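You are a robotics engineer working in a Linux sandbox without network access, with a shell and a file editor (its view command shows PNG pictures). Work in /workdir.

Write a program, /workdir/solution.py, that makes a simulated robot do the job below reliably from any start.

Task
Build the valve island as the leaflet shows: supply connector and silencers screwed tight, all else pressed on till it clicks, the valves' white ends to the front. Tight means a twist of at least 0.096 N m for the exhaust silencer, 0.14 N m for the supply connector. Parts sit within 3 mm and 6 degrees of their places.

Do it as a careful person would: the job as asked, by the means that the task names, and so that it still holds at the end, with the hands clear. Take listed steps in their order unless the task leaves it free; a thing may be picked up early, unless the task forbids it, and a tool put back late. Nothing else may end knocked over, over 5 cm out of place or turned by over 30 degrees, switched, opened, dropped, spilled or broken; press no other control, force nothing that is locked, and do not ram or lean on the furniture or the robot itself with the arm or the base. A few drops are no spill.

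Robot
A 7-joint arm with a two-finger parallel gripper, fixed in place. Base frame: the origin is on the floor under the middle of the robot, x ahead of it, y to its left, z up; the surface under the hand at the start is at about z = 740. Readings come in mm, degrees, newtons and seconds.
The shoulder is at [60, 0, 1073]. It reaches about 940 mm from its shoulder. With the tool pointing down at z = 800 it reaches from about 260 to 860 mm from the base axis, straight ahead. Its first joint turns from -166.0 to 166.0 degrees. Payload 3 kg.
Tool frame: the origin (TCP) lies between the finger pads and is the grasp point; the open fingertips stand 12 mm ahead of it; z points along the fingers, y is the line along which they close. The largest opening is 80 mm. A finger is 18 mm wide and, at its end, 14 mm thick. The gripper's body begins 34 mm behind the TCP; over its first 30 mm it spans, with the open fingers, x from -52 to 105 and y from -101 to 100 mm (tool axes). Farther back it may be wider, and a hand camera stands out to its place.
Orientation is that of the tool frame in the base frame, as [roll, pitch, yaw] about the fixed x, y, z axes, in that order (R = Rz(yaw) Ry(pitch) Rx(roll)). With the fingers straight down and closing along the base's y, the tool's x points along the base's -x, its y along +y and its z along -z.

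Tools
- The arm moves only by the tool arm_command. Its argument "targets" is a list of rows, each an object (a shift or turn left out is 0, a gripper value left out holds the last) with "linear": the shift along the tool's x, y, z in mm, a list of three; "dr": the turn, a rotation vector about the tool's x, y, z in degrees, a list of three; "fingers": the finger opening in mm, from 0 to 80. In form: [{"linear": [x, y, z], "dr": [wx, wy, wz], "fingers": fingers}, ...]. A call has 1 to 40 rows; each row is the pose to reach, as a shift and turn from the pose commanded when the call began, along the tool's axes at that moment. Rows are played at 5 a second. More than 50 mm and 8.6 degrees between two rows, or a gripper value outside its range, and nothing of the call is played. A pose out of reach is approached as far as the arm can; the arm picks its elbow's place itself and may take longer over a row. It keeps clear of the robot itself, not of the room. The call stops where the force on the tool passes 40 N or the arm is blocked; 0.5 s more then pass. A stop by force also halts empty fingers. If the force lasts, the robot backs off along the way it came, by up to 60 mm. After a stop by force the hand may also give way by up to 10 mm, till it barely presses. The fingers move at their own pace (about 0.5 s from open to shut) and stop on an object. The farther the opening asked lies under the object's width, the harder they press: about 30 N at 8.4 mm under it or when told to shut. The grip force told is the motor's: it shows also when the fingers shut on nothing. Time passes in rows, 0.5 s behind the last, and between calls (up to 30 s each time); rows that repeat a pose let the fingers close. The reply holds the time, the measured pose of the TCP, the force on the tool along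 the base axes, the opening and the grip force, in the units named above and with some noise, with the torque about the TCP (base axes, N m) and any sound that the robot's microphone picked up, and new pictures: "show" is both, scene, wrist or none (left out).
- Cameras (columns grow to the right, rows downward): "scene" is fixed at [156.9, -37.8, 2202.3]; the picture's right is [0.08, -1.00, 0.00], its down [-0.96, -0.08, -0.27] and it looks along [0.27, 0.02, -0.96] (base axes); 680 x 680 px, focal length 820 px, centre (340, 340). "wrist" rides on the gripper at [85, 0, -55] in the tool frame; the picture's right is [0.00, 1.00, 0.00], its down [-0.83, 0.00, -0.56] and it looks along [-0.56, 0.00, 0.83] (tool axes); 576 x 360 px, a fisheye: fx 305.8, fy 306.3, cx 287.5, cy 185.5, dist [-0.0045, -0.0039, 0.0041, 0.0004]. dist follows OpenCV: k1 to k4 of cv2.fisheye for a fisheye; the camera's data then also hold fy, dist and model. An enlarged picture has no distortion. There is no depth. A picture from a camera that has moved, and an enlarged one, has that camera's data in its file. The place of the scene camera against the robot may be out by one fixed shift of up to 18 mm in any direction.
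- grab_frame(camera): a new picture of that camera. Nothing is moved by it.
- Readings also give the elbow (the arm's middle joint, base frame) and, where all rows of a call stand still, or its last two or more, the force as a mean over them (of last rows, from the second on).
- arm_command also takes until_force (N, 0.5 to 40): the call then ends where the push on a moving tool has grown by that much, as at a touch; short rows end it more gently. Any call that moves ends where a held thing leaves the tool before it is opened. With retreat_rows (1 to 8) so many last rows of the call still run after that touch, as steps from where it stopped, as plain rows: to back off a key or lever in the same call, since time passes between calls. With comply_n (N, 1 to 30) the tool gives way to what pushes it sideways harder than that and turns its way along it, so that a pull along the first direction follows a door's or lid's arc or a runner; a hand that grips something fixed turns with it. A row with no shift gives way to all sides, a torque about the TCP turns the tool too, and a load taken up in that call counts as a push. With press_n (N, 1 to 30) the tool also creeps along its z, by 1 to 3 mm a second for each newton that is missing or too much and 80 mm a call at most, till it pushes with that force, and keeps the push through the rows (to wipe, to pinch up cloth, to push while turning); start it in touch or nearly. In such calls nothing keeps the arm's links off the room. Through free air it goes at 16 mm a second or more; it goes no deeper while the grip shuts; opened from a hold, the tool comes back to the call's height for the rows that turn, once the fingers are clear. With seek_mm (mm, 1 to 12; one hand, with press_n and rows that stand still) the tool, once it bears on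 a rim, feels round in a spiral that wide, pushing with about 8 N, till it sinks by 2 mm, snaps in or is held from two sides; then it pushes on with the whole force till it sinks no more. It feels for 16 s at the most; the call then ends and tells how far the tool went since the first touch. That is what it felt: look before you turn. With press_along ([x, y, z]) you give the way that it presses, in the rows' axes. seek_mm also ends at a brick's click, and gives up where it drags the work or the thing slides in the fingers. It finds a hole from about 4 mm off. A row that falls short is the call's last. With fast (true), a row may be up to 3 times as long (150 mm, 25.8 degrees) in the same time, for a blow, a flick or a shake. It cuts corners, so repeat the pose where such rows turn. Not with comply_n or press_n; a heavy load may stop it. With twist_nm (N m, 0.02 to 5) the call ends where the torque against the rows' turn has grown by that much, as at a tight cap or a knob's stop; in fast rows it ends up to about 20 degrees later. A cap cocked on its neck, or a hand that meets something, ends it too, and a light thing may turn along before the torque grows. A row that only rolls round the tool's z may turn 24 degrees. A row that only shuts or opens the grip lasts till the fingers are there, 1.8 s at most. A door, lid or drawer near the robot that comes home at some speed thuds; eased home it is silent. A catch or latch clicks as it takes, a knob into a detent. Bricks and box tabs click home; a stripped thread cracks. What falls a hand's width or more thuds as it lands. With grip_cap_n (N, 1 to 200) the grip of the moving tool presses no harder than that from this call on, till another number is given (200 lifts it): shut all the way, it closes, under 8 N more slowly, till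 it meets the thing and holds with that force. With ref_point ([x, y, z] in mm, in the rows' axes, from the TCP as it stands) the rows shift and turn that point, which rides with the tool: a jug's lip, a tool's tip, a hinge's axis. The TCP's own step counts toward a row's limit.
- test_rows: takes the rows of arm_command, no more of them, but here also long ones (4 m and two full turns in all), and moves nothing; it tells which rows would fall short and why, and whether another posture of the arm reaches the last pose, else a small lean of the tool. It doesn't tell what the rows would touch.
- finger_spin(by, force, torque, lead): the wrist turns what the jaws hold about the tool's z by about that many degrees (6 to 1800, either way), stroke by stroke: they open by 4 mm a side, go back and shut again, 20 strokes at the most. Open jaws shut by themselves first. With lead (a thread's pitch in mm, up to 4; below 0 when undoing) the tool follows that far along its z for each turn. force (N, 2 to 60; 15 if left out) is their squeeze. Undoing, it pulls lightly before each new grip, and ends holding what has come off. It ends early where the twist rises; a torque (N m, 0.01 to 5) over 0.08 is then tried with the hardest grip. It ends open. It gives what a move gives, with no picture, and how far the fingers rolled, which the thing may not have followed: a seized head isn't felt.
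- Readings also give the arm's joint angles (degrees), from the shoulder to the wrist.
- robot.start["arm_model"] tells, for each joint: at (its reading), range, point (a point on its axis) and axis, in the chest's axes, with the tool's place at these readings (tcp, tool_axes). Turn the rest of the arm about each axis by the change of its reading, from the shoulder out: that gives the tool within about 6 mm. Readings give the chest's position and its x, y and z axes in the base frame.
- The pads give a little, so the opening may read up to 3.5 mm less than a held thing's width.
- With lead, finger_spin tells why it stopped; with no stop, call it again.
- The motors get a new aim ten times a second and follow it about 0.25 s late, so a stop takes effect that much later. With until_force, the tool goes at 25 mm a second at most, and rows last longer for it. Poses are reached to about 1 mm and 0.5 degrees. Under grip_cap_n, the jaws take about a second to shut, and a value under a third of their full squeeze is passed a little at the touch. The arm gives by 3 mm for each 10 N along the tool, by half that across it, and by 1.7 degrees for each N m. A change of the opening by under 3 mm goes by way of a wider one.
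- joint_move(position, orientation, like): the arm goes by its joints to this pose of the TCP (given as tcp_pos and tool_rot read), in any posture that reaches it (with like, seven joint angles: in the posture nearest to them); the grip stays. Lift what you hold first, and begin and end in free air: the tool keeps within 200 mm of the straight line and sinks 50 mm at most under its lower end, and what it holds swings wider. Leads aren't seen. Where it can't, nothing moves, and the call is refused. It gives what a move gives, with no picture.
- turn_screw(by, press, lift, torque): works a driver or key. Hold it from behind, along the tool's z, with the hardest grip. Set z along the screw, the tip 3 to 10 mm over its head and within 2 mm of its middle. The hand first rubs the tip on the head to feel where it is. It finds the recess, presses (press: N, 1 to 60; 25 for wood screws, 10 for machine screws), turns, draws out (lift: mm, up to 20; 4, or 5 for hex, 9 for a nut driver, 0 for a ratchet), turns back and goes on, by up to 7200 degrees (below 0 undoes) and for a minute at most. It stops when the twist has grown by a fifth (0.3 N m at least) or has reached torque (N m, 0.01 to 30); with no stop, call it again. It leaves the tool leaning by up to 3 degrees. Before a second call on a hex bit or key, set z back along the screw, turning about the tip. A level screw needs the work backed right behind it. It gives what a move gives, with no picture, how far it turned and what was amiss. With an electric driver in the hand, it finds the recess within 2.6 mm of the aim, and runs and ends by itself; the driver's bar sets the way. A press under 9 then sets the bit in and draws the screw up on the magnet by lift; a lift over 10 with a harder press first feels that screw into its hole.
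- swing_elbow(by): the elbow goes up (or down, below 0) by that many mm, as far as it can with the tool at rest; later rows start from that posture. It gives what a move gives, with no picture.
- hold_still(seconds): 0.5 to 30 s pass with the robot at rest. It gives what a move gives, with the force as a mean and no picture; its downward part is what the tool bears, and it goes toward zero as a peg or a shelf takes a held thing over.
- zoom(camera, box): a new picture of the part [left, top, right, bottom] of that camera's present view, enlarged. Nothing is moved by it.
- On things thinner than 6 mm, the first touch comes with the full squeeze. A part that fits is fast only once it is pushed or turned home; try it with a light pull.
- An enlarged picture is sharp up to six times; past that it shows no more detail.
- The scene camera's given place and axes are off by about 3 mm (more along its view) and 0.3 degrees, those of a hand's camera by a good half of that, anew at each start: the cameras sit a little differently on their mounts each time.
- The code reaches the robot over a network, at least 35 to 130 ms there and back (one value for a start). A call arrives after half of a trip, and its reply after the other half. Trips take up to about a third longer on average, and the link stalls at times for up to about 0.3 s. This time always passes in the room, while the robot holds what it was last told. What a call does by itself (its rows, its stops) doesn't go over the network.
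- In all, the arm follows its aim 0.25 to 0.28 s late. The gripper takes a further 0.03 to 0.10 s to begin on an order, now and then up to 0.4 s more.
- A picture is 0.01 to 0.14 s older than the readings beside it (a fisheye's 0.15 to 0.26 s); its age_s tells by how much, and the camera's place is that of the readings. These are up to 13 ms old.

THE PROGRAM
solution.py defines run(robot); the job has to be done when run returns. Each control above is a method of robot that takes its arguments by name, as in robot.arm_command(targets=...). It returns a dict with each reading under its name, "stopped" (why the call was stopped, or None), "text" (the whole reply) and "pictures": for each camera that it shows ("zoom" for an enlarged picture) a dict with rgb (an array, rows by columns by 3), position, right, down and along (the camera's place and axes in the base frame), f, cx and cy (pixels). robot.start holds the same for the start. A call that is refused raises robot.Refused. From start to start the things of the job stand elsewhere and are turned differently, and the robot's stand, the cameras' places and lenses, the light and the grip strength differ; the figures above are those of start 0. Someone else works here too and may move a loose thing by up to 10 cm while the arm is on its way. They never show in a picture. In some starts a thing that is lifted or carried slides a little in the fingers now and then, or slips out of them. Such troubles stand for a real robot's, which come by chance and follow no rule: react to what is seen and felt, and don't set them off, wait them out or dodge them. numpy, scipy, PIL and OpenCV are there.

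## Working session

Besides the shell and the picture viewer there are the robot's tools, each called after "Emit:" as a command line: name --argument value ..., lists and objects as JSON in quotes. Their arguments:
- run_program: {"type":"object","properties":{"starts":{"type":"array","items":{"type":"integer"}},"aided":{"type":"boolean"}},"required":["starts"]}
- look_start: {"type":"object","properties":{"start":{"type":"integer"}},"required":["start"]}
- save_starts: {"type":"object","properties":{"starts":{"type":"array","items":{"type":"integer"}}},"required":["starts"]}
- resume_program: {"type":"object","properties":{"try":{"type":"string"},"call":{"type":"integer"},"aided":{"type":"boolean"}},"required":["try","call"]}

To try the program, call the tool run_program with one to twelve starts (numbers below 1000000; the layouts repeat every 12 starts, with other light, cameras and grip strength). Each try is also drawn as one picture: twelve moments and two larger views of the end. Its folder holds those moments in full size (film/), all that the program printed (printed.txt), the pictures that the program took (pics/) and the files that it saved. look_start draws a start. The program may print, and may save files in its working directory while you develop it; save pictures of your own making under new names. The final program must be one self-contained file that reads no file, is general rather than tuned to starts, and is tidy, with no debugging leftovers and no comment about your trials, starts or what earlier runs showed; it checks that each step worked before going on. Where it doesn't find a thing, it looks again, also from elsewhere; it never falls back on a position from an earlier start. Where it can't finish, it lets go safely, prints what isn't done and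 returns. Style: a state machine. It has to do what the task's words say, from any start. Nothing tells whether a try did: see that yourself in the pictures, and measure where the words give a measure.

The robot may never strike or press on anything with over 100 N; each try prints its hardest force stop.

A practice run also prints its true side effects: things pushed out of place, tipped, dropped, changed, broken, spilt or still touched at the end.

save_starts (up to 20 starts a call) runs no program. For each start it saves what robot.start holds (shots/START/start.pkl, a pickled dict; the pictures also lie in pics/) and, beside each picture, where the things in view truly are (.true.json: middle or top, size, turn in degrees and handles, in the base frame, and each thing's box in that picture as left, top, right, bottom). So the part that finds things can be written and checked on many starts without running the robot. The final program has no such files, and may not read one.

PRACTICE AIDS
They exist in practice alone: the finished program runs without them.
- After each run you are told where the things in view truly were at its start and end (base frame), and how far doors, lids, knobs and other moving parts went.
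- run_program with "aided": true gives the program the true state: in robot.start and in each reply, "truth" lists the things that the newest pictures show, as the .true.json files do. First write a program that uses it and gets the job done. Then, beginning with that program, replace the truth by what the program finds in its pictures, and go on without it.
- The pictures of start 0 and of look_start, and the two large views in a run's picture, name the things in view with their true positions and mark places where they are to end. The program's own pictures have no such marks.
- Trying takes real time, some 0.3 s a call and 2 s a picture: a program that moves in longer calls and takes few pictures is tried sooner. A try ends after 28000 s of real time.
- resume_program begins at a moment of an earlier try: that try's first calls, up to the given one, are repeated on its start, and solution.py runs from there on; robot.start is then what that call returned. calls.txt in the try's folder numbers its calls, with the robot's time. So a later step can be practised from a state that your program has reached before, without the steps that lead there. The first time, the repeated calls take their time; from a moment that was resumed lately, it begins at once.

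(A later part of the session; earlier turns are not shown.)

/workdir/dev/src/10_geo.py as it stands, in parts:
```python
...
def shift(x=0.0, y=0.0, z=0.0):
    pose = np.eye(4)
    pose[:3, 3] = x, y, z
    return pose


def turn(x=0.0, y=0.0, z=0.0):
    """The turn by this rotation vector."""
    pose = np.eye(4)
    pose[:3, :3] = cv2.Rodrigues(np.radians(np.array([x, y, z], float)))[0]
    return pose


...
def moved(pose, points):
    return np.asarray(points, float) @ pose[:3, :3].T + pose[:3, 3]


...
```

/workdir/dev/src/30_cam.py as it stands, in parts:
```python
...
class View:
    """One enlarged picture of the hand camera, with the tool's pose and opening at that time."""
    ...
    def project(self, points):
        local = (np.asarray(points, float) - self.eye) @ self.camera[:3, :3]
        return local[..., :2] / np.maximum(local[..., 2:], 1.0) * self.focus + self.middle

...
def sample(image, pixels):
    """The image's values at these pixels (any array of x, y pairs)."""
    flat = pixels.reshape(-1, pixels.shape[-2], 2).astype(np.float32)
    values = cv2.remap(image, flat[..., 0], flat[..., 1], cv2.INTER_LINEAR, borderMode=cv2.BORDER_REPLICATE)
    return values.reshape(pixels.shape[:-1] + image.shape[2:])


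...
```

View /workdir/v/a.png

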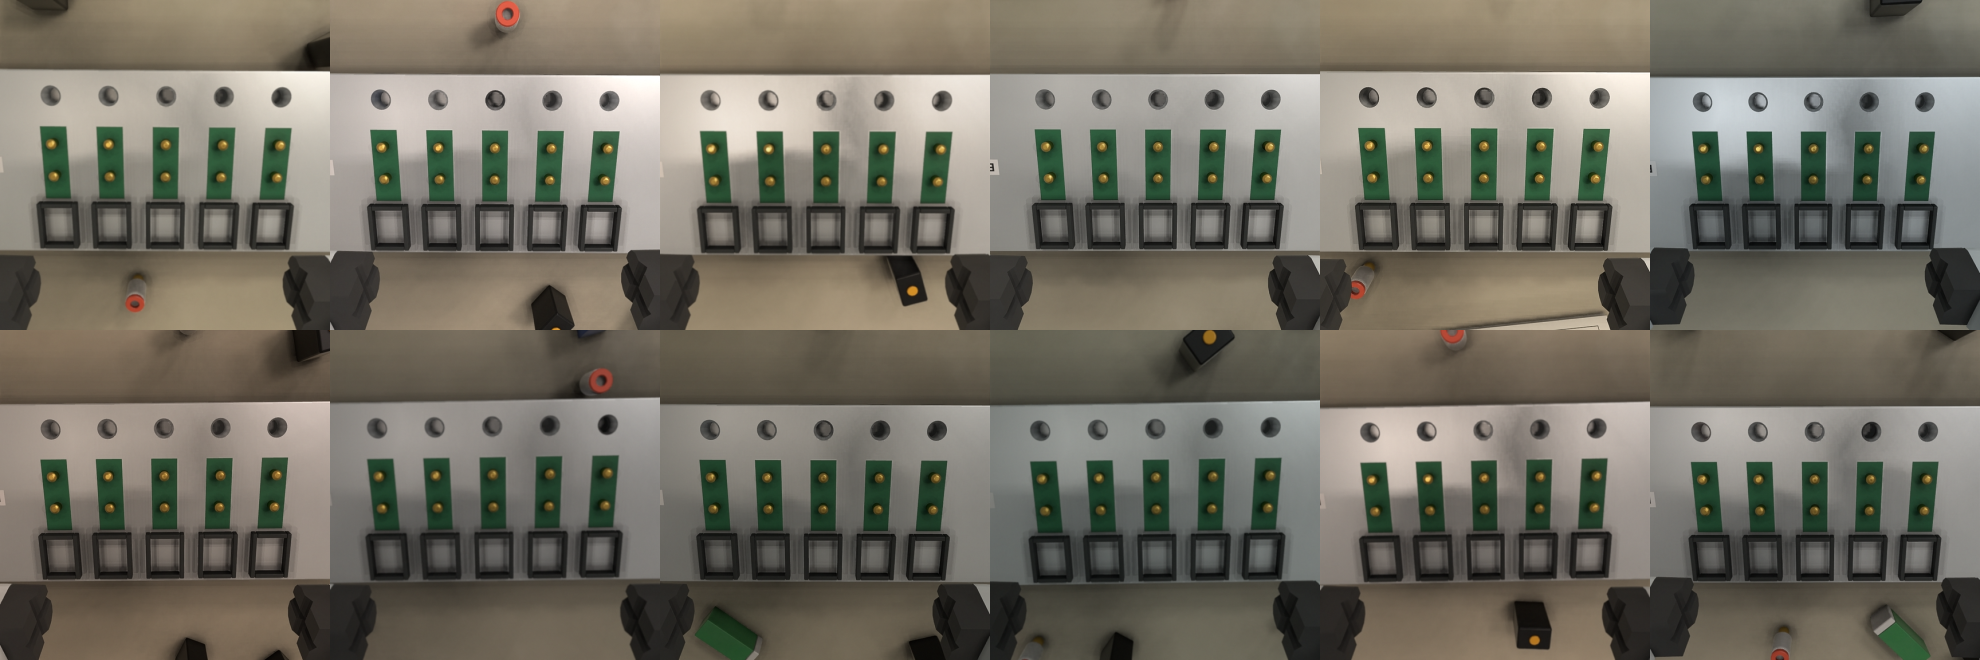

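```bash
cd /workdir; ls; ls dev dev/src; cat dev/src/10_geo.py dev/src/30_cam.py
```

```text
dev
pics
runs
shots
solution.py
start0
v
dev:
an1.py
cal1.py
cal2.py
cal4.pkl
e1.py
e2.py
e3.py
e4.py
e5.py
lib0.py
mont.py
ov.py
src

dev/src:
10_geo.py
30_cam.py
35_man.py
50_arm.py
import itertools
import math

import cv2
import numpy as np
from numpy.linalg import inv, norm
from scipy.ndimage import map_coordinates
from scipy.optimize import least_squares
from scipy.spatial import ConvexHull
from scipy.spatial.transform import Rotation


# ---------------------------------------------------------------- poses (4 x 4 matrices; mm and degrees)

def shift(x=0.0, y=0.0, z=0.0):
    pose = np.eye(4)
    pose[:3, 3] = x, y, z
    return pose


def turn(x=0.0, y=0.0, z=0.0):
    """The turn by this rotation vector."""
    pose = np.eye(4)
    pose[:3, :3] = cv2.Rodrigues(np.radians(np.array([x, y, z], float)))[0]
    return pose


def nudge(six):
    return shift(*six[:3]) @ turn(*six[3:])


def rotvec(pose):
    return Rotation.from_matrix(pose[:3, :3]).as_rotvec(degrees=True)


def moved(pose, points):
    return np.asarray(points, float) @ pose[:3, :3].T + pose[:3, 3]


def placed(pose, point):
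    """The same attitude at another point."""
    pose = pose.copy()
    pose[:3, 3] = point
    return pose


def unit(vectors):
    return vectors / np.maximum(norm(vectors, axis=-1, keepdims=True), 1e-9)


def angle(a, b):
    return math.degrees(math.acos(np.clip(unit(np.asarray(a, float)) @ unit(np.asarray(b, float)), -1, 1)))


def bearing(vector):
    return math.degrees(math.atan2(vector[1], vector[0]))


def wrap(degrees, middle=0.0):
    return (degrees - middle + 180) % 360 - 180 + middle


def swing(a, b):
    """The least turn that takes direction a to direction b."""
    axis = np.cross(a, b)
    if norm(axis) < 1e-6:
        axis = np.cross(a, [0.6, 0.8, 0.0])
    return turn(*unit(axis) * angle(a, b))


UP = np.array([0.0, 0.0, 1.0])
DOWN = np.diag([-1.0, 1.0, -1.0, 1.0])


def tool_at(point, heading, lean=0.0):
    """Fingers down, the camera looking along the heading; a positive lean raises the camera."""
    return shift(*point) @ turn(z=heading) @ DOWN @ turn(y=lean)


def split(tool):
    """A tool's attitude as its slant (a level rotation vector) and its heading."""
    slant = swing(-UP, tool[:3, 2])
    return rotvec(slant), bearing(-(slant.T @ tool)[:3, 0])


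# ---------------------------------------------------------------- pictures

MOUNT = shift(85, 0, -55) @ turn(y=-34.2) @ turn(z=90)      # the hand camera in the tool frame
FRAME, FRAME_MIDDLE, FRAME_FOCUS = (576, 360), np.array([287.5, 185.5]), 306.0


class View:
    """One enlarged picture of the hand camera, with the tool's pose and opening at that time."""

    def __init__(self, picture, tool, gap, mount):
        self.rgb = picture['rgb']
        self.focus = picture['f']
        self.middle = np.array([picture['cx'], picture['cy']]) - 0.5
        self.tool, self.gap = tool, gap
        self.remount(mount)

    def remount(self, mount):
        self.camera = self.tool @ mount
        self.eye = self.camera[:3, 3]

    def depth(self, points):
        return (np.asarray(points, float) - self.eye) @ self.camera[:3, 2]

    def project(self, points):
        local = (np.asarray(points, float) - self.eye) @ self.camera[:3, :3]
        return local[..., :2] / np.maximum(local[..., 2:], 1.0) * self.focus + self.middle

    def onto(self, pixels, height):
        """Where the rays through these pixels meet a level plane."""
        flat = (np.asarray(pixels, float) - self.middle) / self.focus
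        rays = np.concatenate([flat, np.ones_like(flat[..., :1])], -1) @ self.camera[:3, :3].T
        return self.eye + rays * (height - self.eye[2]) / np.minimum(rays[..., 2:], -1e-3)

    def shows(self, pixels, border=0):
        return ((pixels >= border) & (pixels <= np.array(self.rgb.shape[1::-1]) - 1 - border)).all(-1)


def sample(image, pixels):
    """The image's values at these pixels (any array of x, y pairs)."""
    flat = pixels.reshape(-1, pixels.shape[-2], 2).astype(np.float32)
    values = cv2.remap(image, flat[..., 0], flat[..., 1], cv2.INTER_LINEAR, borderMode=cv2.BORDER_REPLICATE)
    return values.reshape(pixels.shape[:-1] + image.shape[2:])


def zoom_box(tool, point, radius):
    """The square of the fisheye frame that holds a ball round the point."""
    local = moved(inv(tool @ MOUNT), point)
    centre = FRAME_MIDDLE + unit(local[:2]) * math.radians(angle(local, UP)) * FRAME_FOCUS
    half = np.clip(FRAME_FOCUS * math.atan(radius / norm(local)), 44, FRAME[1] / 2)
    centre = np.clip(centre, half, np.array(FRAME) - half)
    return [int(round(v)) for v in (*(centre - half), *(centre + half))]
```

```bash
cd /workdir; cat dev/src/35_man.py dev/src/50_arm.py dev/e5.py dev/mont.py
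```

```text
# ---------------------------------------------------------------- finding the manifold

PITCH, PAD = 34.0, np.array([46.0, 16.0])
STATIONS = [2 * PITCH, PITCH, 0.0, -PITCH, -2 * PITCH]      # across the manifold, stations 1 to 5
DECK = 30.0                                                 # the manifold's top over the table


def greenness(view):
    rgb = cv2.GaussianBlur(view.rgb.astype(np.float32), (0, 0), 0.7)
    return (rgb[..., 1] - np.maximum(rgb[..., 0], rgb[..., 2] * 0.9)) / (rgb[..., 1] + 8)


def spot_manifold(view, height):
    """The manifold's pose from its row of green seals and the dark sockets behind them, or None.

    Its frame lies on the middle seal, x to the back and y to the supply port."""
    green = (greenness(view) > 0.2).astype(np.uint8)
    grey = view.rgb.astype(np.float32).mean(2)
    count, _, stats, centres = cv2.connectedComponentsWithStats(green)
    blobs = [view.onto(centres[k], height) for k in range(1, count) if stats[k, 4] > 60]
    inside = np.array([[x, y + side, 0] for y in STATIONS for x in (-18, 0, 19) for side in (-5, 5)])
    beside = np.array([[x, y + side, 0] for y in STATIONS for x in (-18, 0, 19) for side in (-15, 15)])
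    sockets = np.array([[x, y + side, 4] for y in STATIONS for x in (33, 40, 47) for side in (-11, 11)])
    best, found = 0.7, None
    for a, b in itertools.permutations(blobs, 2):
        steps = round(norm(b - a) / PITCH)
        if not 2 <= steps <= 4 or abs(norm(b - a) / steps - PITCH) > 3:
            continue
        for first in range(5 - steps):
            pose = shift(*(a + b) / 2) @ turn(z=bearing(b - a) - 90) @ shift(y=(2 - first - steps / 2) * PITCH)
            seen = [view.project(moved(pose, points)) for points in (inside, beside, sockets, sockets * [-1, 1, 1])]
            if not view.shows(seen[0]).all():
                continue
            score = sample(green, seen[0]).mean() - sample(green, seen[1]).mean()
            if score > best and sample(grey, seen[2]).mean() < sample(grey, seen[3]).mean():
                best, found = score, pose
    return found


def seal_outline():
    """Points on the seals' edges and the outward directions there, in the manifold's frame."""
    points, normals = [], []
    for y, side in itertools.product(STATIONS, (-1, 1)):
        for t in np.linspace(-0.42, 0.42, 8):
            points.append([t * PAD[0], y + side * PAD[1] / 2, 0])
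            normals.append([0, side, 0])
        for t in np.linspace(-0.35, 0.35, 5):
            points.append([side * PAD[0] / 2, y + t * PAD[1], 0])
            normals.append([side, 0, 0])
    return np.array(points), np.array(normals, float)


def seal_edges(view, points, normals, reach):
    """Where the picture shows those edges: which were found, their pixels and their normals."""
    pixels = view.project(points)
    along = unit(view.project(points + 0.1 * np.cross(normals, UP)) - pixels)
    across = along[:, ::-1] * [1, -1]
    across *= np.sign(((view.project(points + 0.1 * normals) - pixels) * across).sum(1))[:, None]
    steps = np.arange(-reach, reach + 0.1, 0.25)
    lines = pixels[:, None] + across[:, None] * steps[:, None]
    level = cv2.GaussianBlur(view.rgb.astype(np.float32).mean(2), (0, 0), 0.8)
    rise = np.gradient(map_coordinates(level, [lines[..., 1], lines[..., 0]], mode='nearest'), axis=1)
    green = sample(greenness(view), np.stack([lines - 3 * across[:, None], lines + 3 * across[:, None]]))
    rise *= (green[0] > 0.15) & (green[1] < 0.15)
    peak = rise.argmax(1)
    good = view.shows(lines, 3).all(1) & (rise.max(1) > 0.8) & (peak > 0) & (peak < len(steps) - 1)
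    return good, pixels + across * steps[peak, None], across


def calibrate(views, manifold):
    """Fits the camera's mount and the manifold's pose to the seals' edges in all views.

    Returns both and the median miss in pixels."""
    points, normals = seal_outline()

    def unpack(x):
        for view in views:
            view.remount(MOUNT @ nudge(x[:6]))
        pose = manifold @ shift(*x[6:9]) @ turn(z=x[9])
        return pose, moved(pose, points + normals * x[10])

    def misses(x):
        world = unpack(x)[1]
        return np.concatenate([((view.project(world) - pixels) * across).sum(1)[good]
                               for view, (good, pixels, across) in zip(views, edges)] + [x[:6] * 0.1, x[6:] * 0.01])

    x = np.zeros(11)
    for reach in (18, 12, 6, 3, 3):
        pose, world = unpack(x)
        edges = [seal_edges(view, world, normals @ pose[:3, :3].T, reach) for view in views]
        fit = least_squares(misses, x, loss='cauchy', f_scale=reach / 8)
        x = fit.x
    enough = sum(good.sum() > 30 for good, _, _ in edges) >= 3
    return MOUNT @ nudge(x[:6]), unpack(x)[0], np.median(abs(fit.fun)) if enough else math.inf


# ---------------------------------------------------------------- the arm

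SHOULDER = np.array([60.0, 0.0, 1073.0])
ROLL_MIDDLE, ROLL_SPAN = 45.0, 150.0     # headings that the last joint allows, against the arm's bearing


def roll(tool):
    """The tool's heading against the arm's bearing, in the last joint's range."""
    return wrap(split(tool)[1] - bearing(tool[:3, 3] - SHOULDER), ROLL_MIDDLE)


def between(start, end, step=45.0, twist=8.0):
    """Poses along the straight line, rolling the way round that the last joint allows."""
    (slant0, heading0), (slant1, _) = split(start), split(end)
    spin = roll(end) - roll(start) + wrap(bearing(end[:3, 3] - SHOULDER) - bearing(start[:3, 3] - SHOULDER))
    if norm(rotvec(inv(start) @ end)) < 25:
        spin = wrap(spin)
    way = end[:3, 3] - start[:3, 3]
    count = max(1, math.ceil(max(norm(way) / step, math.hypot(spin, norm(slant1 - slant0)) * 1.05 / twist)))
    if norm(slant1 - slant0) > 5:
        count = max(count, math.ceil((abs(spin) + norm(slant1 - slant0)) / twist))
    return [shift(*start[:3, 3] + way * t) @ turn(*slant0 + (slant1 - slant0) * t) @ turn(z=heading0 + spin * t) @ DOWN
            for t in np.arange(1, count + 1) / count]


class Arm:
    """Keeps the latest readings and turns poses in the base frame into rows."""

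    def __init__(self, robot):
        self.robot = robot
        self.heard = ''
        self.note(robot.start)

    def note(self, reply):
        self.pose = shift(*reply['tcp_pos'])
        self.pose[:3, :3] = Rotation.from_euler('xyz', reply['tool_rot'], degrees=True).as_matrix()
        self.gap = reply['finger_gap']
        self.force = np.array(reply.get('mean force', reply['wrist_force']), float)
        self.torque = np.array(reply['torque'], float)
        self.stopped = reply['stopped'] or ''
        self.heard += str(reply.get('heard', ''))
        return reply

    @property
    def point(self):
        return self.pose[:3, 3].copy()

    def rows(self, poses, fingers=None):
        steps = [inv(self.pose) @ pose for pose in poses]
        grip = {} if fingers is None else {'fingers': float(np.clip(fingers, 0, 80))}
        return [dict(linear=step[:3, 3].tolist(), dr=rotvec(step).tolist(), **grip) for step in steps]

    def play(self, poses, fingers=None, **options):
        """Runs through the poses; False if the arm was stopped on the way."""
        while poses:
            count = 1
            while count < min(len(poses), 40) and norm(rotvec(inv(self.pose) @ poses[count])) < 165:
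                count += 1
            self.note(self.robot.arm_command(targets=self.rows(poses[:count], fingers), **options))
            if self.stopped:
                return False
            poses = poses[count:]
            if poses:
                poses = between(self.pose, poses[0])[:-1] + poses
        return True

    def move(self, pose, step=45.0, fingers=None, **options):
        return self.play(between(self.pose, pose, step) + [pose], fingers, **options)

    def grip(self, opening, rows=2):
        self.note(self.robot.arm_command(targets=[dict(fingers=float(np.clip(opening, 0, 80)))] * rows))

import pickle, time
def run(robot):
    arm = Arm(robot); shots=[]; t0=time.time()
    mount=[MOUNT]
    def look(point, radius, tag):
        rep = robot.zoom(camera='wrist', box=zoom_box(arm.pose, point, radius))
        shots.append(dict(tag=tag, pic=rep['pictures']['zoom'], tool=arm.pose.copy(), gap=arm.gap, truth=rep.get('truth')))
        return View(rep['pictures']['zoom'], arm.pose, arm.gap, mount[0])
    def aim(point, heading, lean, dist, off=0):
        t = tool_at((0,0,0), heading, lean); c = t @ MOUNT @ turn(x=off)
        return placed(t, point - c[:3,2]*dist - c[:3,3])
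    def ahead(): return moved(arm.pose@MOUNT,[0,0,200])
    sc = robot.start['pictures']['scene']
    guess = sc['position'] + sc['along']*(770-sc['position'][2])/sc['along'][2]
    az = bearing(guess-SHOULDER)
    arm.move(tool_at(moved(shift(*SHOULDER)@turn(z=az),[440,0,-60]), az, 10))
    v = look(ahead(), 1000, 'find')
    M = spot_manifold(v, 770)
    print('guess', guess.round(), 'az', round(az), 'M', None if M is None else (M[:3,3].round(1), round(bearing(M[:3,0]),1)))
    yaw = bearing(M[:3,0]); views=[]
    for h, lean in ((0,20),(80,0),(0,-15),(-80,0)):
        arm.move(aim(M[:3,3], yaw+h, lean, 200)); views.append(look(M[:3,3], 95, 'cal'))
    mount[0], M, miss = calibrate(views, M)
    d=inv(MOUNT)@mount[0]
    print('M', M[:3,3].round(2), round(bearing(M[:3,0]),2), 'mount', d[:3,3].round(2), rotvec(d).round(2), 'miss', round(miss,3))
    for x,y in ((-130,-390),(-130,-130),(-130,130),(-130,390),(110,390),(110,130),(110,-130),(110,-390)):
        P=moved(M,[x,y,-20]); az=bearing(P-SHOULDER)
        T=aim(P, yaw, 15 if x<0 else 5, 330 if x<0 else 360)
        ok=arm.move(T); look(ahead(),1000,'survey')
        if not ok or norm(arm.point-T[:3,3])>5: print('short',x,y,arm.stopped,arm.point,T[:3,3])
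    arm.move(tool_at(moved(M,[-100,-100,200]), yaw))
    things = sorted(robot.start['truth'], key=lambda t: bearing(np.array(t['centre'])-SHOULDER))
    for t in things:
        P=np.array(t['centre']); az=bearing(P-SHOULDER); r=norm((P-SHOULDER)[:2])
        back = moved(inv(M),P)[0]>80
        T=aim(P, az, 0, 210, 0 if r>740 or back else 12)
        if r>790: T=aim(P,az,-10,210)
        arm.move(T); look(P, 70, t['name'])
    pickle.dump(dict(shots=shots, M=M, mount=mount[0], start=robot.start['truth']), open('shots.pkl','wb'))
    print('real', round(time.time()-t0))
import sys,pickle,cv2,numpy as np
def mont(ims,cols,size=None):
    ims=[cv2.resize(i,(size,int(size*i.shape[0]/i.shape[1])),interpolation=cv2.INTER_AREA) if size else i for i in ims]
    h=max(i.shape[0] for i in ims); w=max(i.shape[1] for i in ims)
    rows=(len(ims)+cols-1)//cols
    out=np.zeros((rows*h,cols*w,3),np.uint8)
    for k,i in enumerate(ims): out[k//cols*h:k//cols*h+i.shape[0],k%cols*w:k%cols*w+i.shape[1]]=i
    return out
if __name__=='__main__':
    S=pickle.load(open(sys.argv[1],'rb'))
    idx=eval(sys.argv[2]); cols=int(sys.argv[3]); size=int(sys.argv[5]) if len(sys.argv)>5 else None
    ims=[]
    for i in idx:
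        im=S[i]['pic']['rgb'][:,:,::-1].copy(); cv2.putText(im,f"{i} {S[i]['tag']}",(4,18),0,.6,(0,255,255),1); ims.append(im)
    cv2.imwrite(sys.argv[4],mont(ims,cols,size))
```

```bash
cd /workdir; python3 dev/mont.py runs/008_start12/shots.pkl "list(range(1,13))" 4 v/a.png 400; python3 dev/mont.py runs/008_start19/shots.pkl "list(range(13,29))" 4 v/b.png 400; python3 - <<'E'
import pickle
D=pickle.load(open('runs/008_start19/shots.pkl','rb'))
for t in D['start']: print(t)
E
```

```text
{'name': 'double valve', 'centre': [237.0, 685.0, 764.0], 'size': [18.0, 48.0, 38.0], 'yaw': -48.0, 'tilt': 0, 'foot_top_z': [745.0, 783.0]}
{'name': 'single valve', 'centre': [209.0, 717.0, 761.0], 'size': [18.0, 48.0, 32.0], 'yaw': 132.0, 'tilt': 0, 'foot_top_z': [745.0, 777.0]}
{'name': 'blanking cover', 'centre': [334.0, 673.0, 754.0], 'size': [18.0, 48.0, 18.0], 'yaw': -162.0, 'tilt': 0, 'foot_top_z': [745.0, 763.0]}
{'name': 'single valve', 'centre': [402.0, 400.0, 756.0], 'size': [18.0, 48.0, 32.0], 'yaw': -31.0, 'tilt': 0, 'foot_top_z': [740.0, 772.0]}
{'name': 'double valve', 'centre': [266.0, 654.0, 764.0], 'size': [18.0, 48.0, 38.0], 'yaw': 132.0, 'tilt': 0, 'foot_top_z': [745.0, 783.0]}
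{'name': 'solenoid coil', 'centre': [330.0, 827.0, 757.0], 'size': [18.0, 24.0, 34.0], 'yaw': 69.0, 'tilt': 0, 'foot_top_z': [740.0, 774.0]}
{'name': 'hose fitting', 'centre': [825.0, 78.0, 755.0], 'size': [14.0, 14.0, 31.0], 'yaw': 19.0, 'tilt': 0, 'foot_top_z': [740.0, 771.0]}
{'name': 'solenoid coil', 'centre': [171.0, 489.0, 757.0], 'size': [18.0, 24.0, 34.0], 'yaw': -134.0, 'tilt': 0, 'foot_top_z': [740.0, 774.0]}
{'name': 'hose fitting', 'centre': [437.0, 440.0, 755.0], 'size': [14.0, 14.0, 31.0], 'yaw': 51.0, 'tilt': 0, 'foot_top_z': [740.0, 771.0]}
{'name': 'solenoid coil', 'centre': [482.0, 642.0, 757.0], 'size': [18.0, 24.0, 34.0], 'yaw': 107.0, 'tilt': 0, 'foot_top_z': [740.0, 774.0]}
{'name': 'hose fitting', 'centre': [790.0, 258.0, 755.0], 'size': [14.0, 14.0, 31.0], 'yaw': -174.0, 'tilt': 0, 'foot_top_z': [740.0, 771.0]}
{'name': 'solenoid coil', 'centre': [242.0, 488.0, 757.0], 'size': [18.0, 24.0, 34.0], 'yaw': 150.0, 'tilt': 0, 'foot_top_z': [740.0, 774.0]}
{'name': 'hose fitting', 'centre': [683.0, 448.0, 755.0], 'size': [14.0, 14.0, 31.0], 'yaw': 163.0, 'tilt': 0, 'foot_top_z': [740.0, 771.0]}
{'name': 'exhaust silencer', 'centre': [658.0, 262.0, 771.0], 'size': [20.0, 18.0, 45.0], 'yaw': -47.0, 'tilt': 0, 'foot_top_z': [749.0, 794.0]}
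{'name': 'exhaust silencer', 'centre': [699.0, 218.0, 771.0], 'size': [20.0, 18.0, 45.0], 'yaw': -47.0, 'tilt': 0, 'foot_top_z': [749.0, 794.0]}
{'name': 'supply connector', 'centre': [787.0, 55.0, 752.0], 'size': [27.0, 23.0, 40.0], 'yaw': -176.0, 'tilt': 90, 'foot_top_z': [734.0, 769.0]}Traceback (most recent call last):
  File "/workdir/dev/mont.py", line 14, in <module>
    im=S[i]['pic']['rgb'][:,:,::-1].copy(); cv2.putText(im,f"{i} {S[i]['tag']}",(4,18),0,.6,(0,255,255),1); ims.append(im)
       ~^^^
KeyError: 1
Traceback (most recent call last):
  File "/workdir/dev/mont.py", line 14, in <module>
    im=S[i]['pic']['rgb'][:,:,::-1].copy(); cv2.putText(im,f"{i} {S[i]['tag']}",(4,18),0,.6,(0,255,255),1); ims.append(im)
       ~^^^
KeyError: 13
```

```bash
cd /workdir; sed -i "s/    idx=eval/    S=S['shots'] if isinstance(S,dict) else S\n    idx=eval/" dev/mont.py; python3 dev/mont.py runs/008_start12/shots.pkl "list(range(1,13))" 4 v/a.png 400; python3 dev/mont.py runs/008_start19/shots.pkl "list(range(13,29))" 4 v/b.png 400
```

```text
(no output)
```

View /workdir/v/a.png

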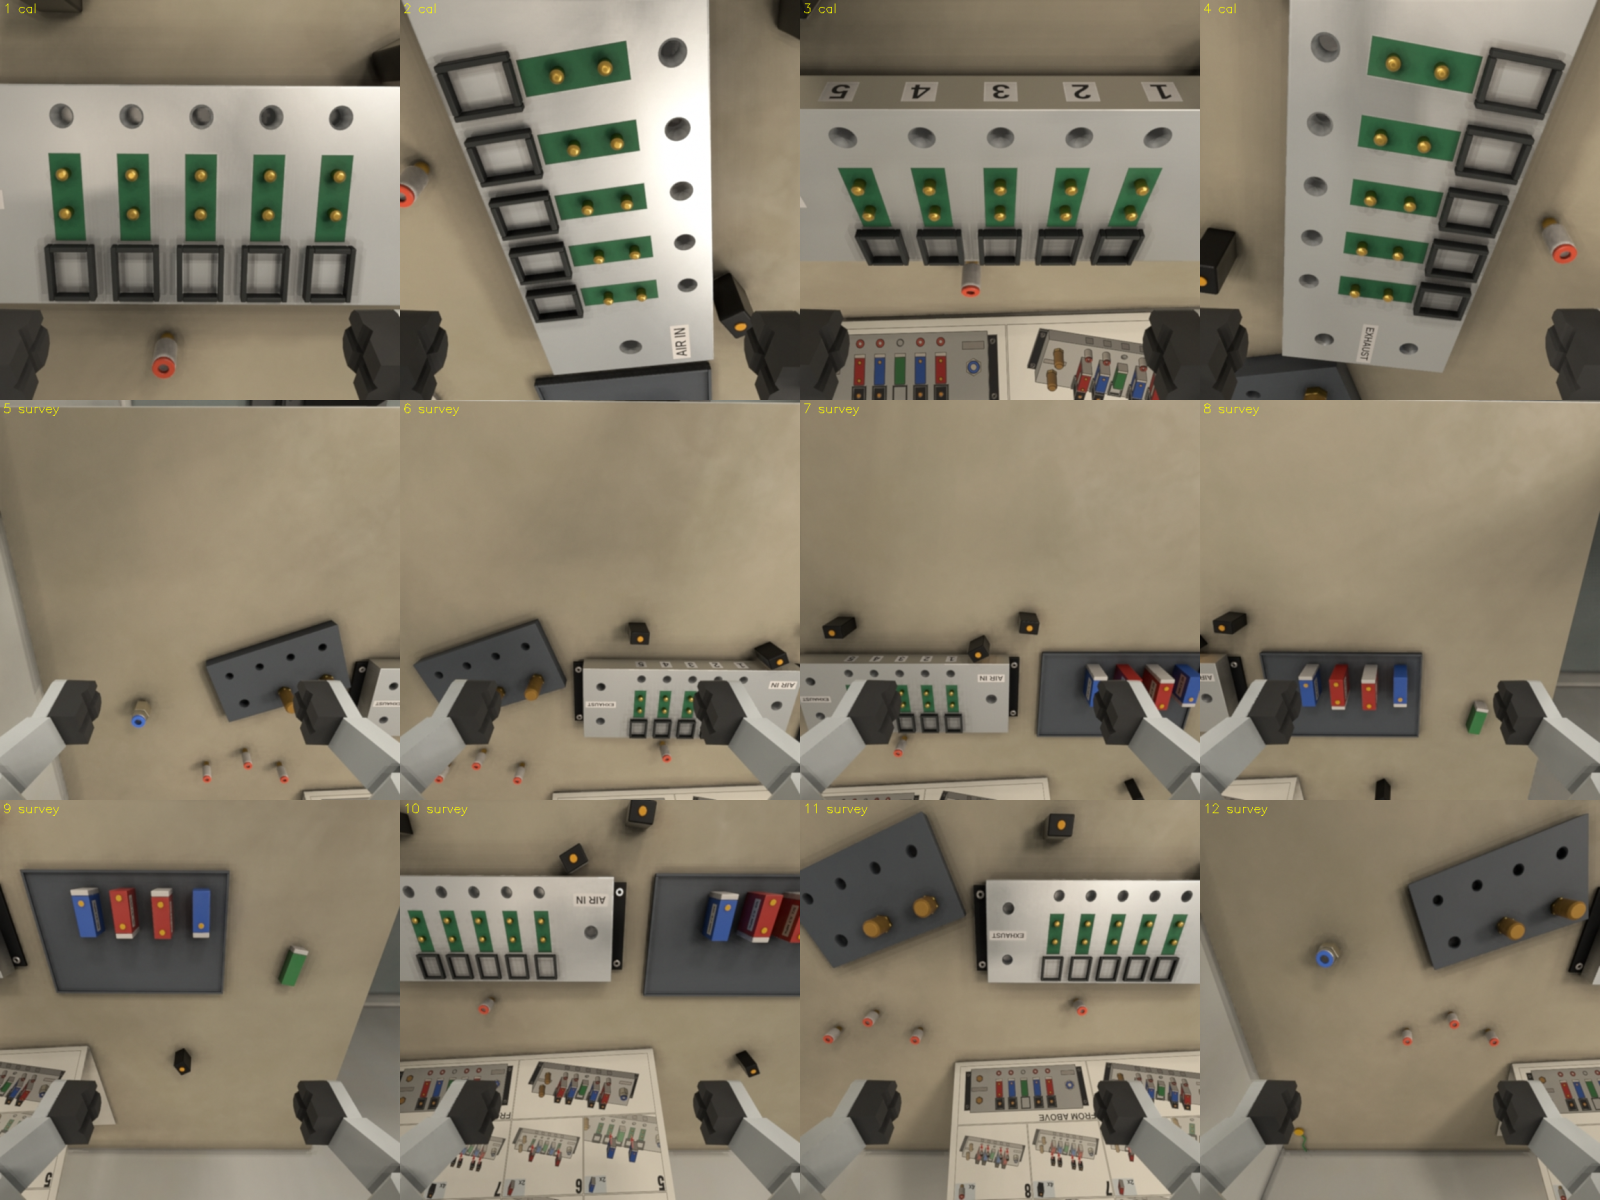

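View /workdir/v/b.png

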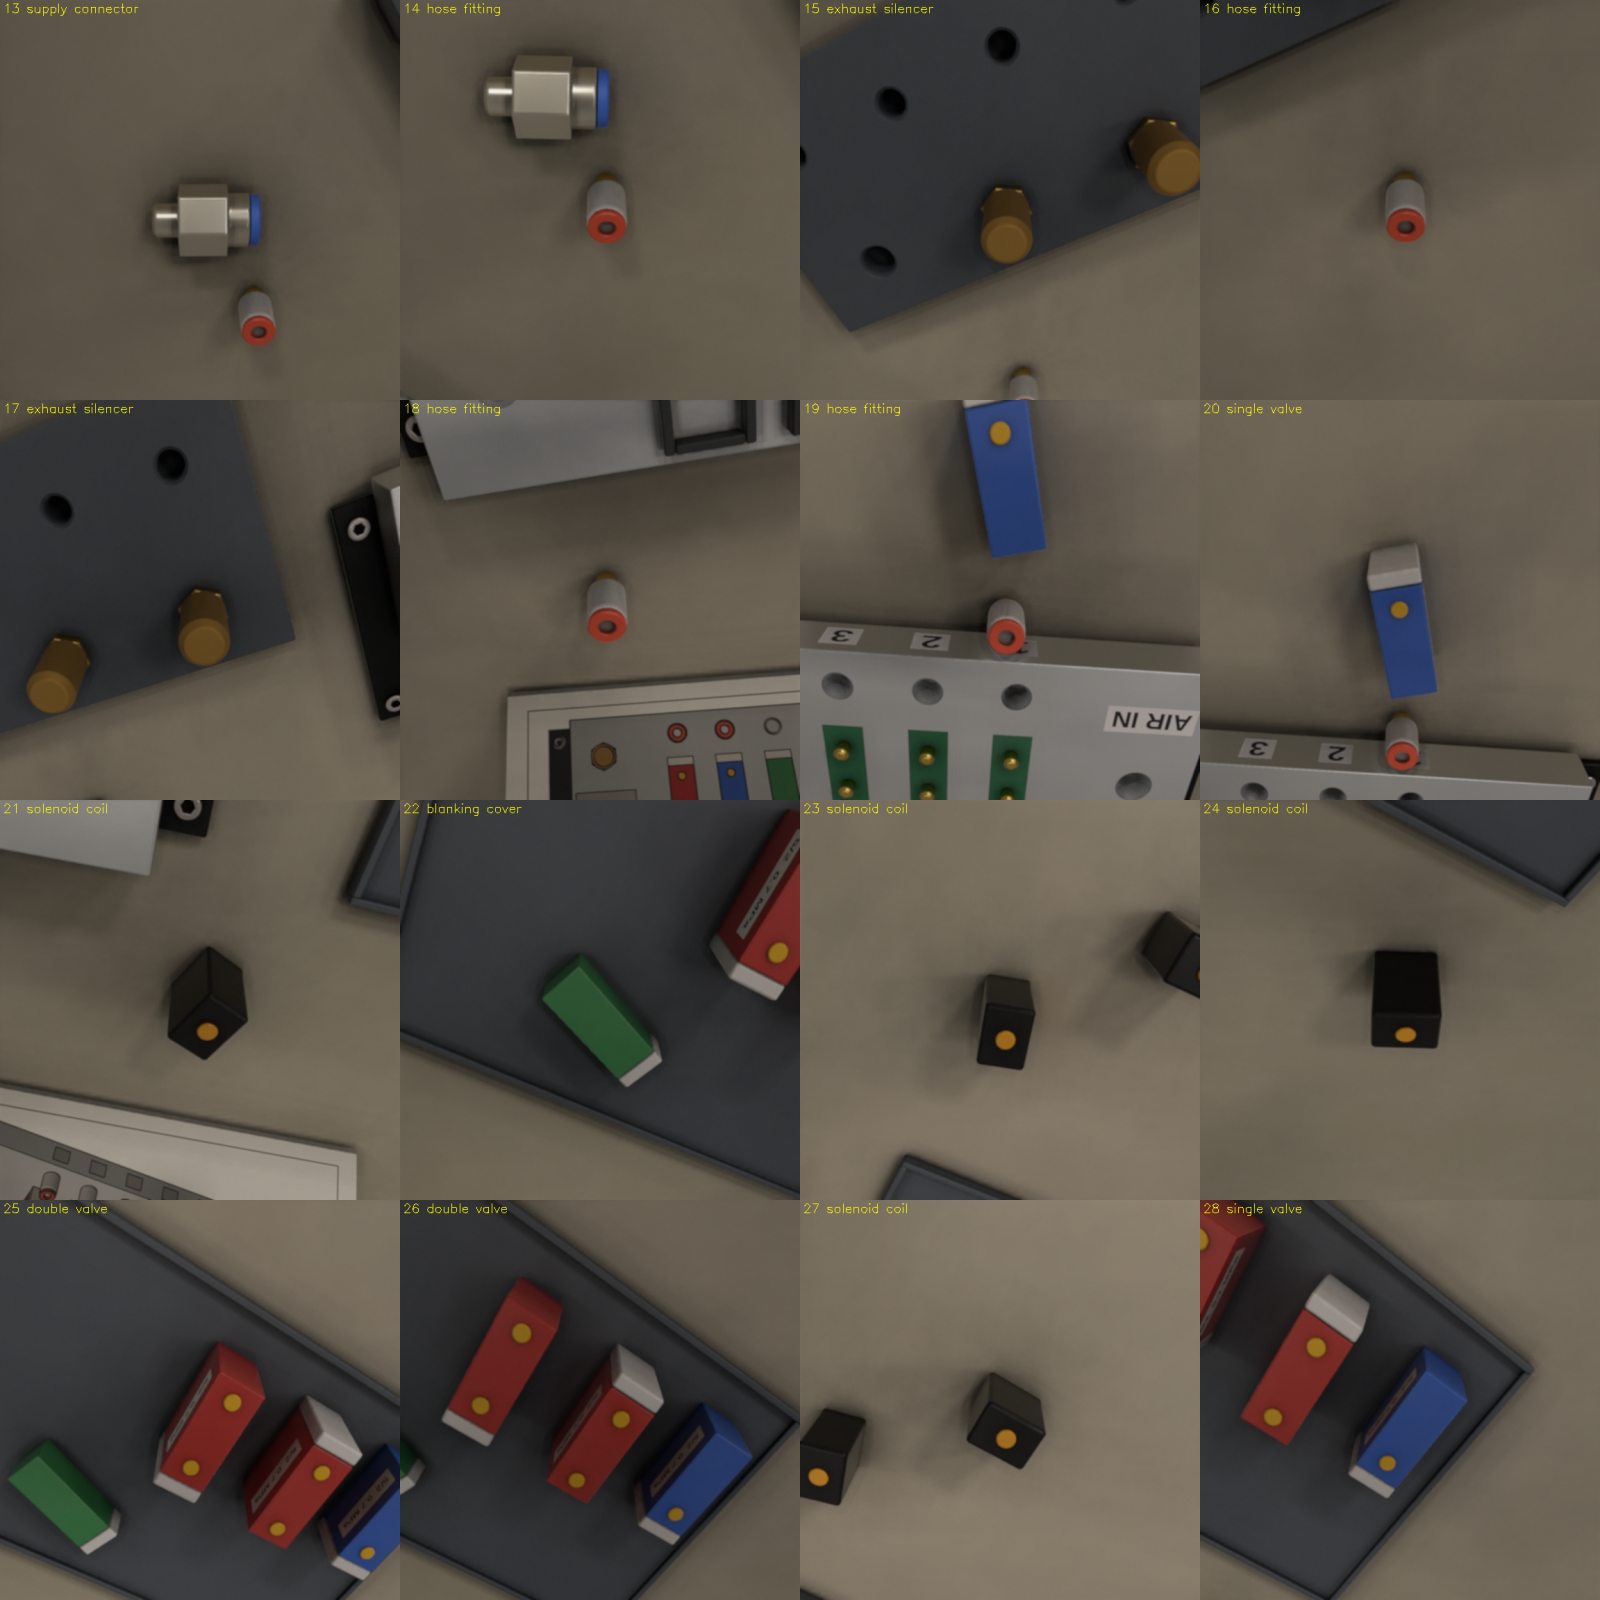

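```bash
cd /workdir; cat > dev/base.py <<'E'
import glob,pickle,os,sys,time
for f in sorted(glob.glob('/workdir/dev/src/*.py')):
    exec(compile(open(f).read(),f,'exec'))
sys.path.insert(0,'/workdir/dev')
from mont import mont
TRUE_M={0:(586,-10,0),1:(586,40,0),2:(492,478,45),3:(527.5,442.7,45),4:(586,-10,0),5:(586,-60,0),6:(456.7,442.7,45),7:(527.5,442.7,45),8:(492,407.4,45),9:(562.8,407.4,45),10:(492,478,45),11:(421.3,478,45)}
def trueM(s):
    x,y,a=TRUE_M[s%12]; return shift(x,y,770)@turn(z=a)
def load(s,run='008'):
    return pickle.load(open(f'/workdir/runs/{run}_start{s}/shots.pkl','rb'))
E
cat > dev/c1.py <<'E'
exec(open('/workdir/dev/base.py').read())
np.set_printoptions(precision=2,suppress=True,linewidth=200)
for s in range(12,24):
    D=load(s); S=D['shots']; M=D['M']; V=[View(x['pic'],x['tool'],x['gap'],D['mount']) for x in S]
    pts=moved(M,[[x,y,0] for x in (-30,-10,10,) for y in (-51,-17,17,51)])
    man=[np.median(sample(v.rgb,v.project(pts)),0) for v in V[1:5]]
    tab=np.median(np.concatenate([v.rgb[100:300].reshape(-1,3) for v in V[5:9]]),0)
    fin=[np.median(v.rgb[500:520,20:40].reshape(-1,3),0) for v in V[5:13]]
    m=np.median([a/a[1] for a in man],0); f=np.median([a/a[1] for a in fin],0)
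    print(s,'man',m,[int(a[1]) for a in man],'fin',f,[int(a[1]) for a in fin][:3],'tab',tab,tab/tab[1]/m, tab/tab[1]/f, 'tab close',[int(np.median(v.rgb[...,1])) for v in V[13:19]])
E
python3 dev/c1.py
```

```text
12 man [1.04 1.   0.93] [162, 203, 151, 150] fin [1.02 1.   0.94] [159, 154, 151] tab [155. 141. 115.] [1.06 1.   0.88] [1.08 1.   0.87] tab close [121, 115, 73, 116, 74, 110]
13 man [1.04 1.   0.96] [166, 211, 138, 152] fin [1.02 1.   0.97] [146, 145, 145] tab [148. 134. 114.] [1.06 1.   0.88] [1.08 1.   0.88] tab close [96, 90, 66, 108, 122, 121]
14 man [1.05 1.   0.94] [159, 179, 167, 159] fin [1.03 1.   0.94] [133, 137, 140] tab [161. 145. 120.] [1.06 1.   0.88] [1.08 1.   0.88] tab close [134, 108, 142, 76, 149, 87]
15 man [1.01 1.   0.96] [153, 188, 143, 144] fin [1.   1.   0.97] [131, 131, 162] tab [135. 125. 107.] [1.07 1.   0.89] [1.08 1.   0.88] tab close [116, 88, 113, 63, 64, 115]
16 man [1.04 1.   0.93] [163, 206, 146, 158] fin [1.03 1.   0.93] [152, 153, 154] tab [158. 143. 117.] [1.06 1.   0.88] [1.08 1.   0.88] tab close [131, 67, 137, 74, 116, 125]
17 man [0.96 1.   1.01] [140, 167, 124, 127] fin [0.94 1.   1.01] [96, 114, 98] tab [123. 122. 109.] [1.05 1.   0.88] [1.07 1.   0.88] tab close [96, 72, 57, 95, 67, 100]
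18 man [1.09 1.   0.92] [134, 173, 116, 121] fin [1.08 1.   0.94] [141, 139, 134] tab [133. 115.  94.] [1.06 1.   0.89] [1.08 1.   0.87] tab close [118, 96, 52, 65, 105, 104]
19 man [1.03 1.   0.97] [122, 154, 105, 110] fin [1.01 1.   0.97] [120, 111, 119] tab [114. 105.  89.] [1.05 1.   0.88] [1.08 1.   0.87] tab close [84, 86, 53, 86, 53, 86]
20 man [1.02 1.   0.95] [111, 159, 123, 106] fin [1.   1.   0.95] [110, 107, 119] tab [107.  99.  82.] [1.06 1.   0.87] [1.08 1.   0.87] tab close [95, 101, 102, 68, 97, 52]
21 man [0.96 1.   0.98] [124, 143, 104, 104] fin [0.94 1.   0.98] [98, 122, 121] tab [106. 103.  89.] [1.07 1.   0.89] [1.09 1.   0.88] tab close [88, 54, 83, 90, 91, 84]
22 man [1.07 1.   0.95] [139, 139, 121, 120] fin [1.04 1.   0.95] [104, 107, 101] tab [128. 114.  95.] [1.05 1.   0.88] [1.08 1.   0.87] tab close [100, 104, 95, 59, 58, 95]
23 man [1.01 1.   0.97] [120, 143, 117, 108] fin [0.99 1.   0.98] [106, 119, 108] tab [115. 107.  91.] [1.06 1.   0.88] [1.09 1.   0.87] tab close [60, 56, 87, 99, 93, 92]
```

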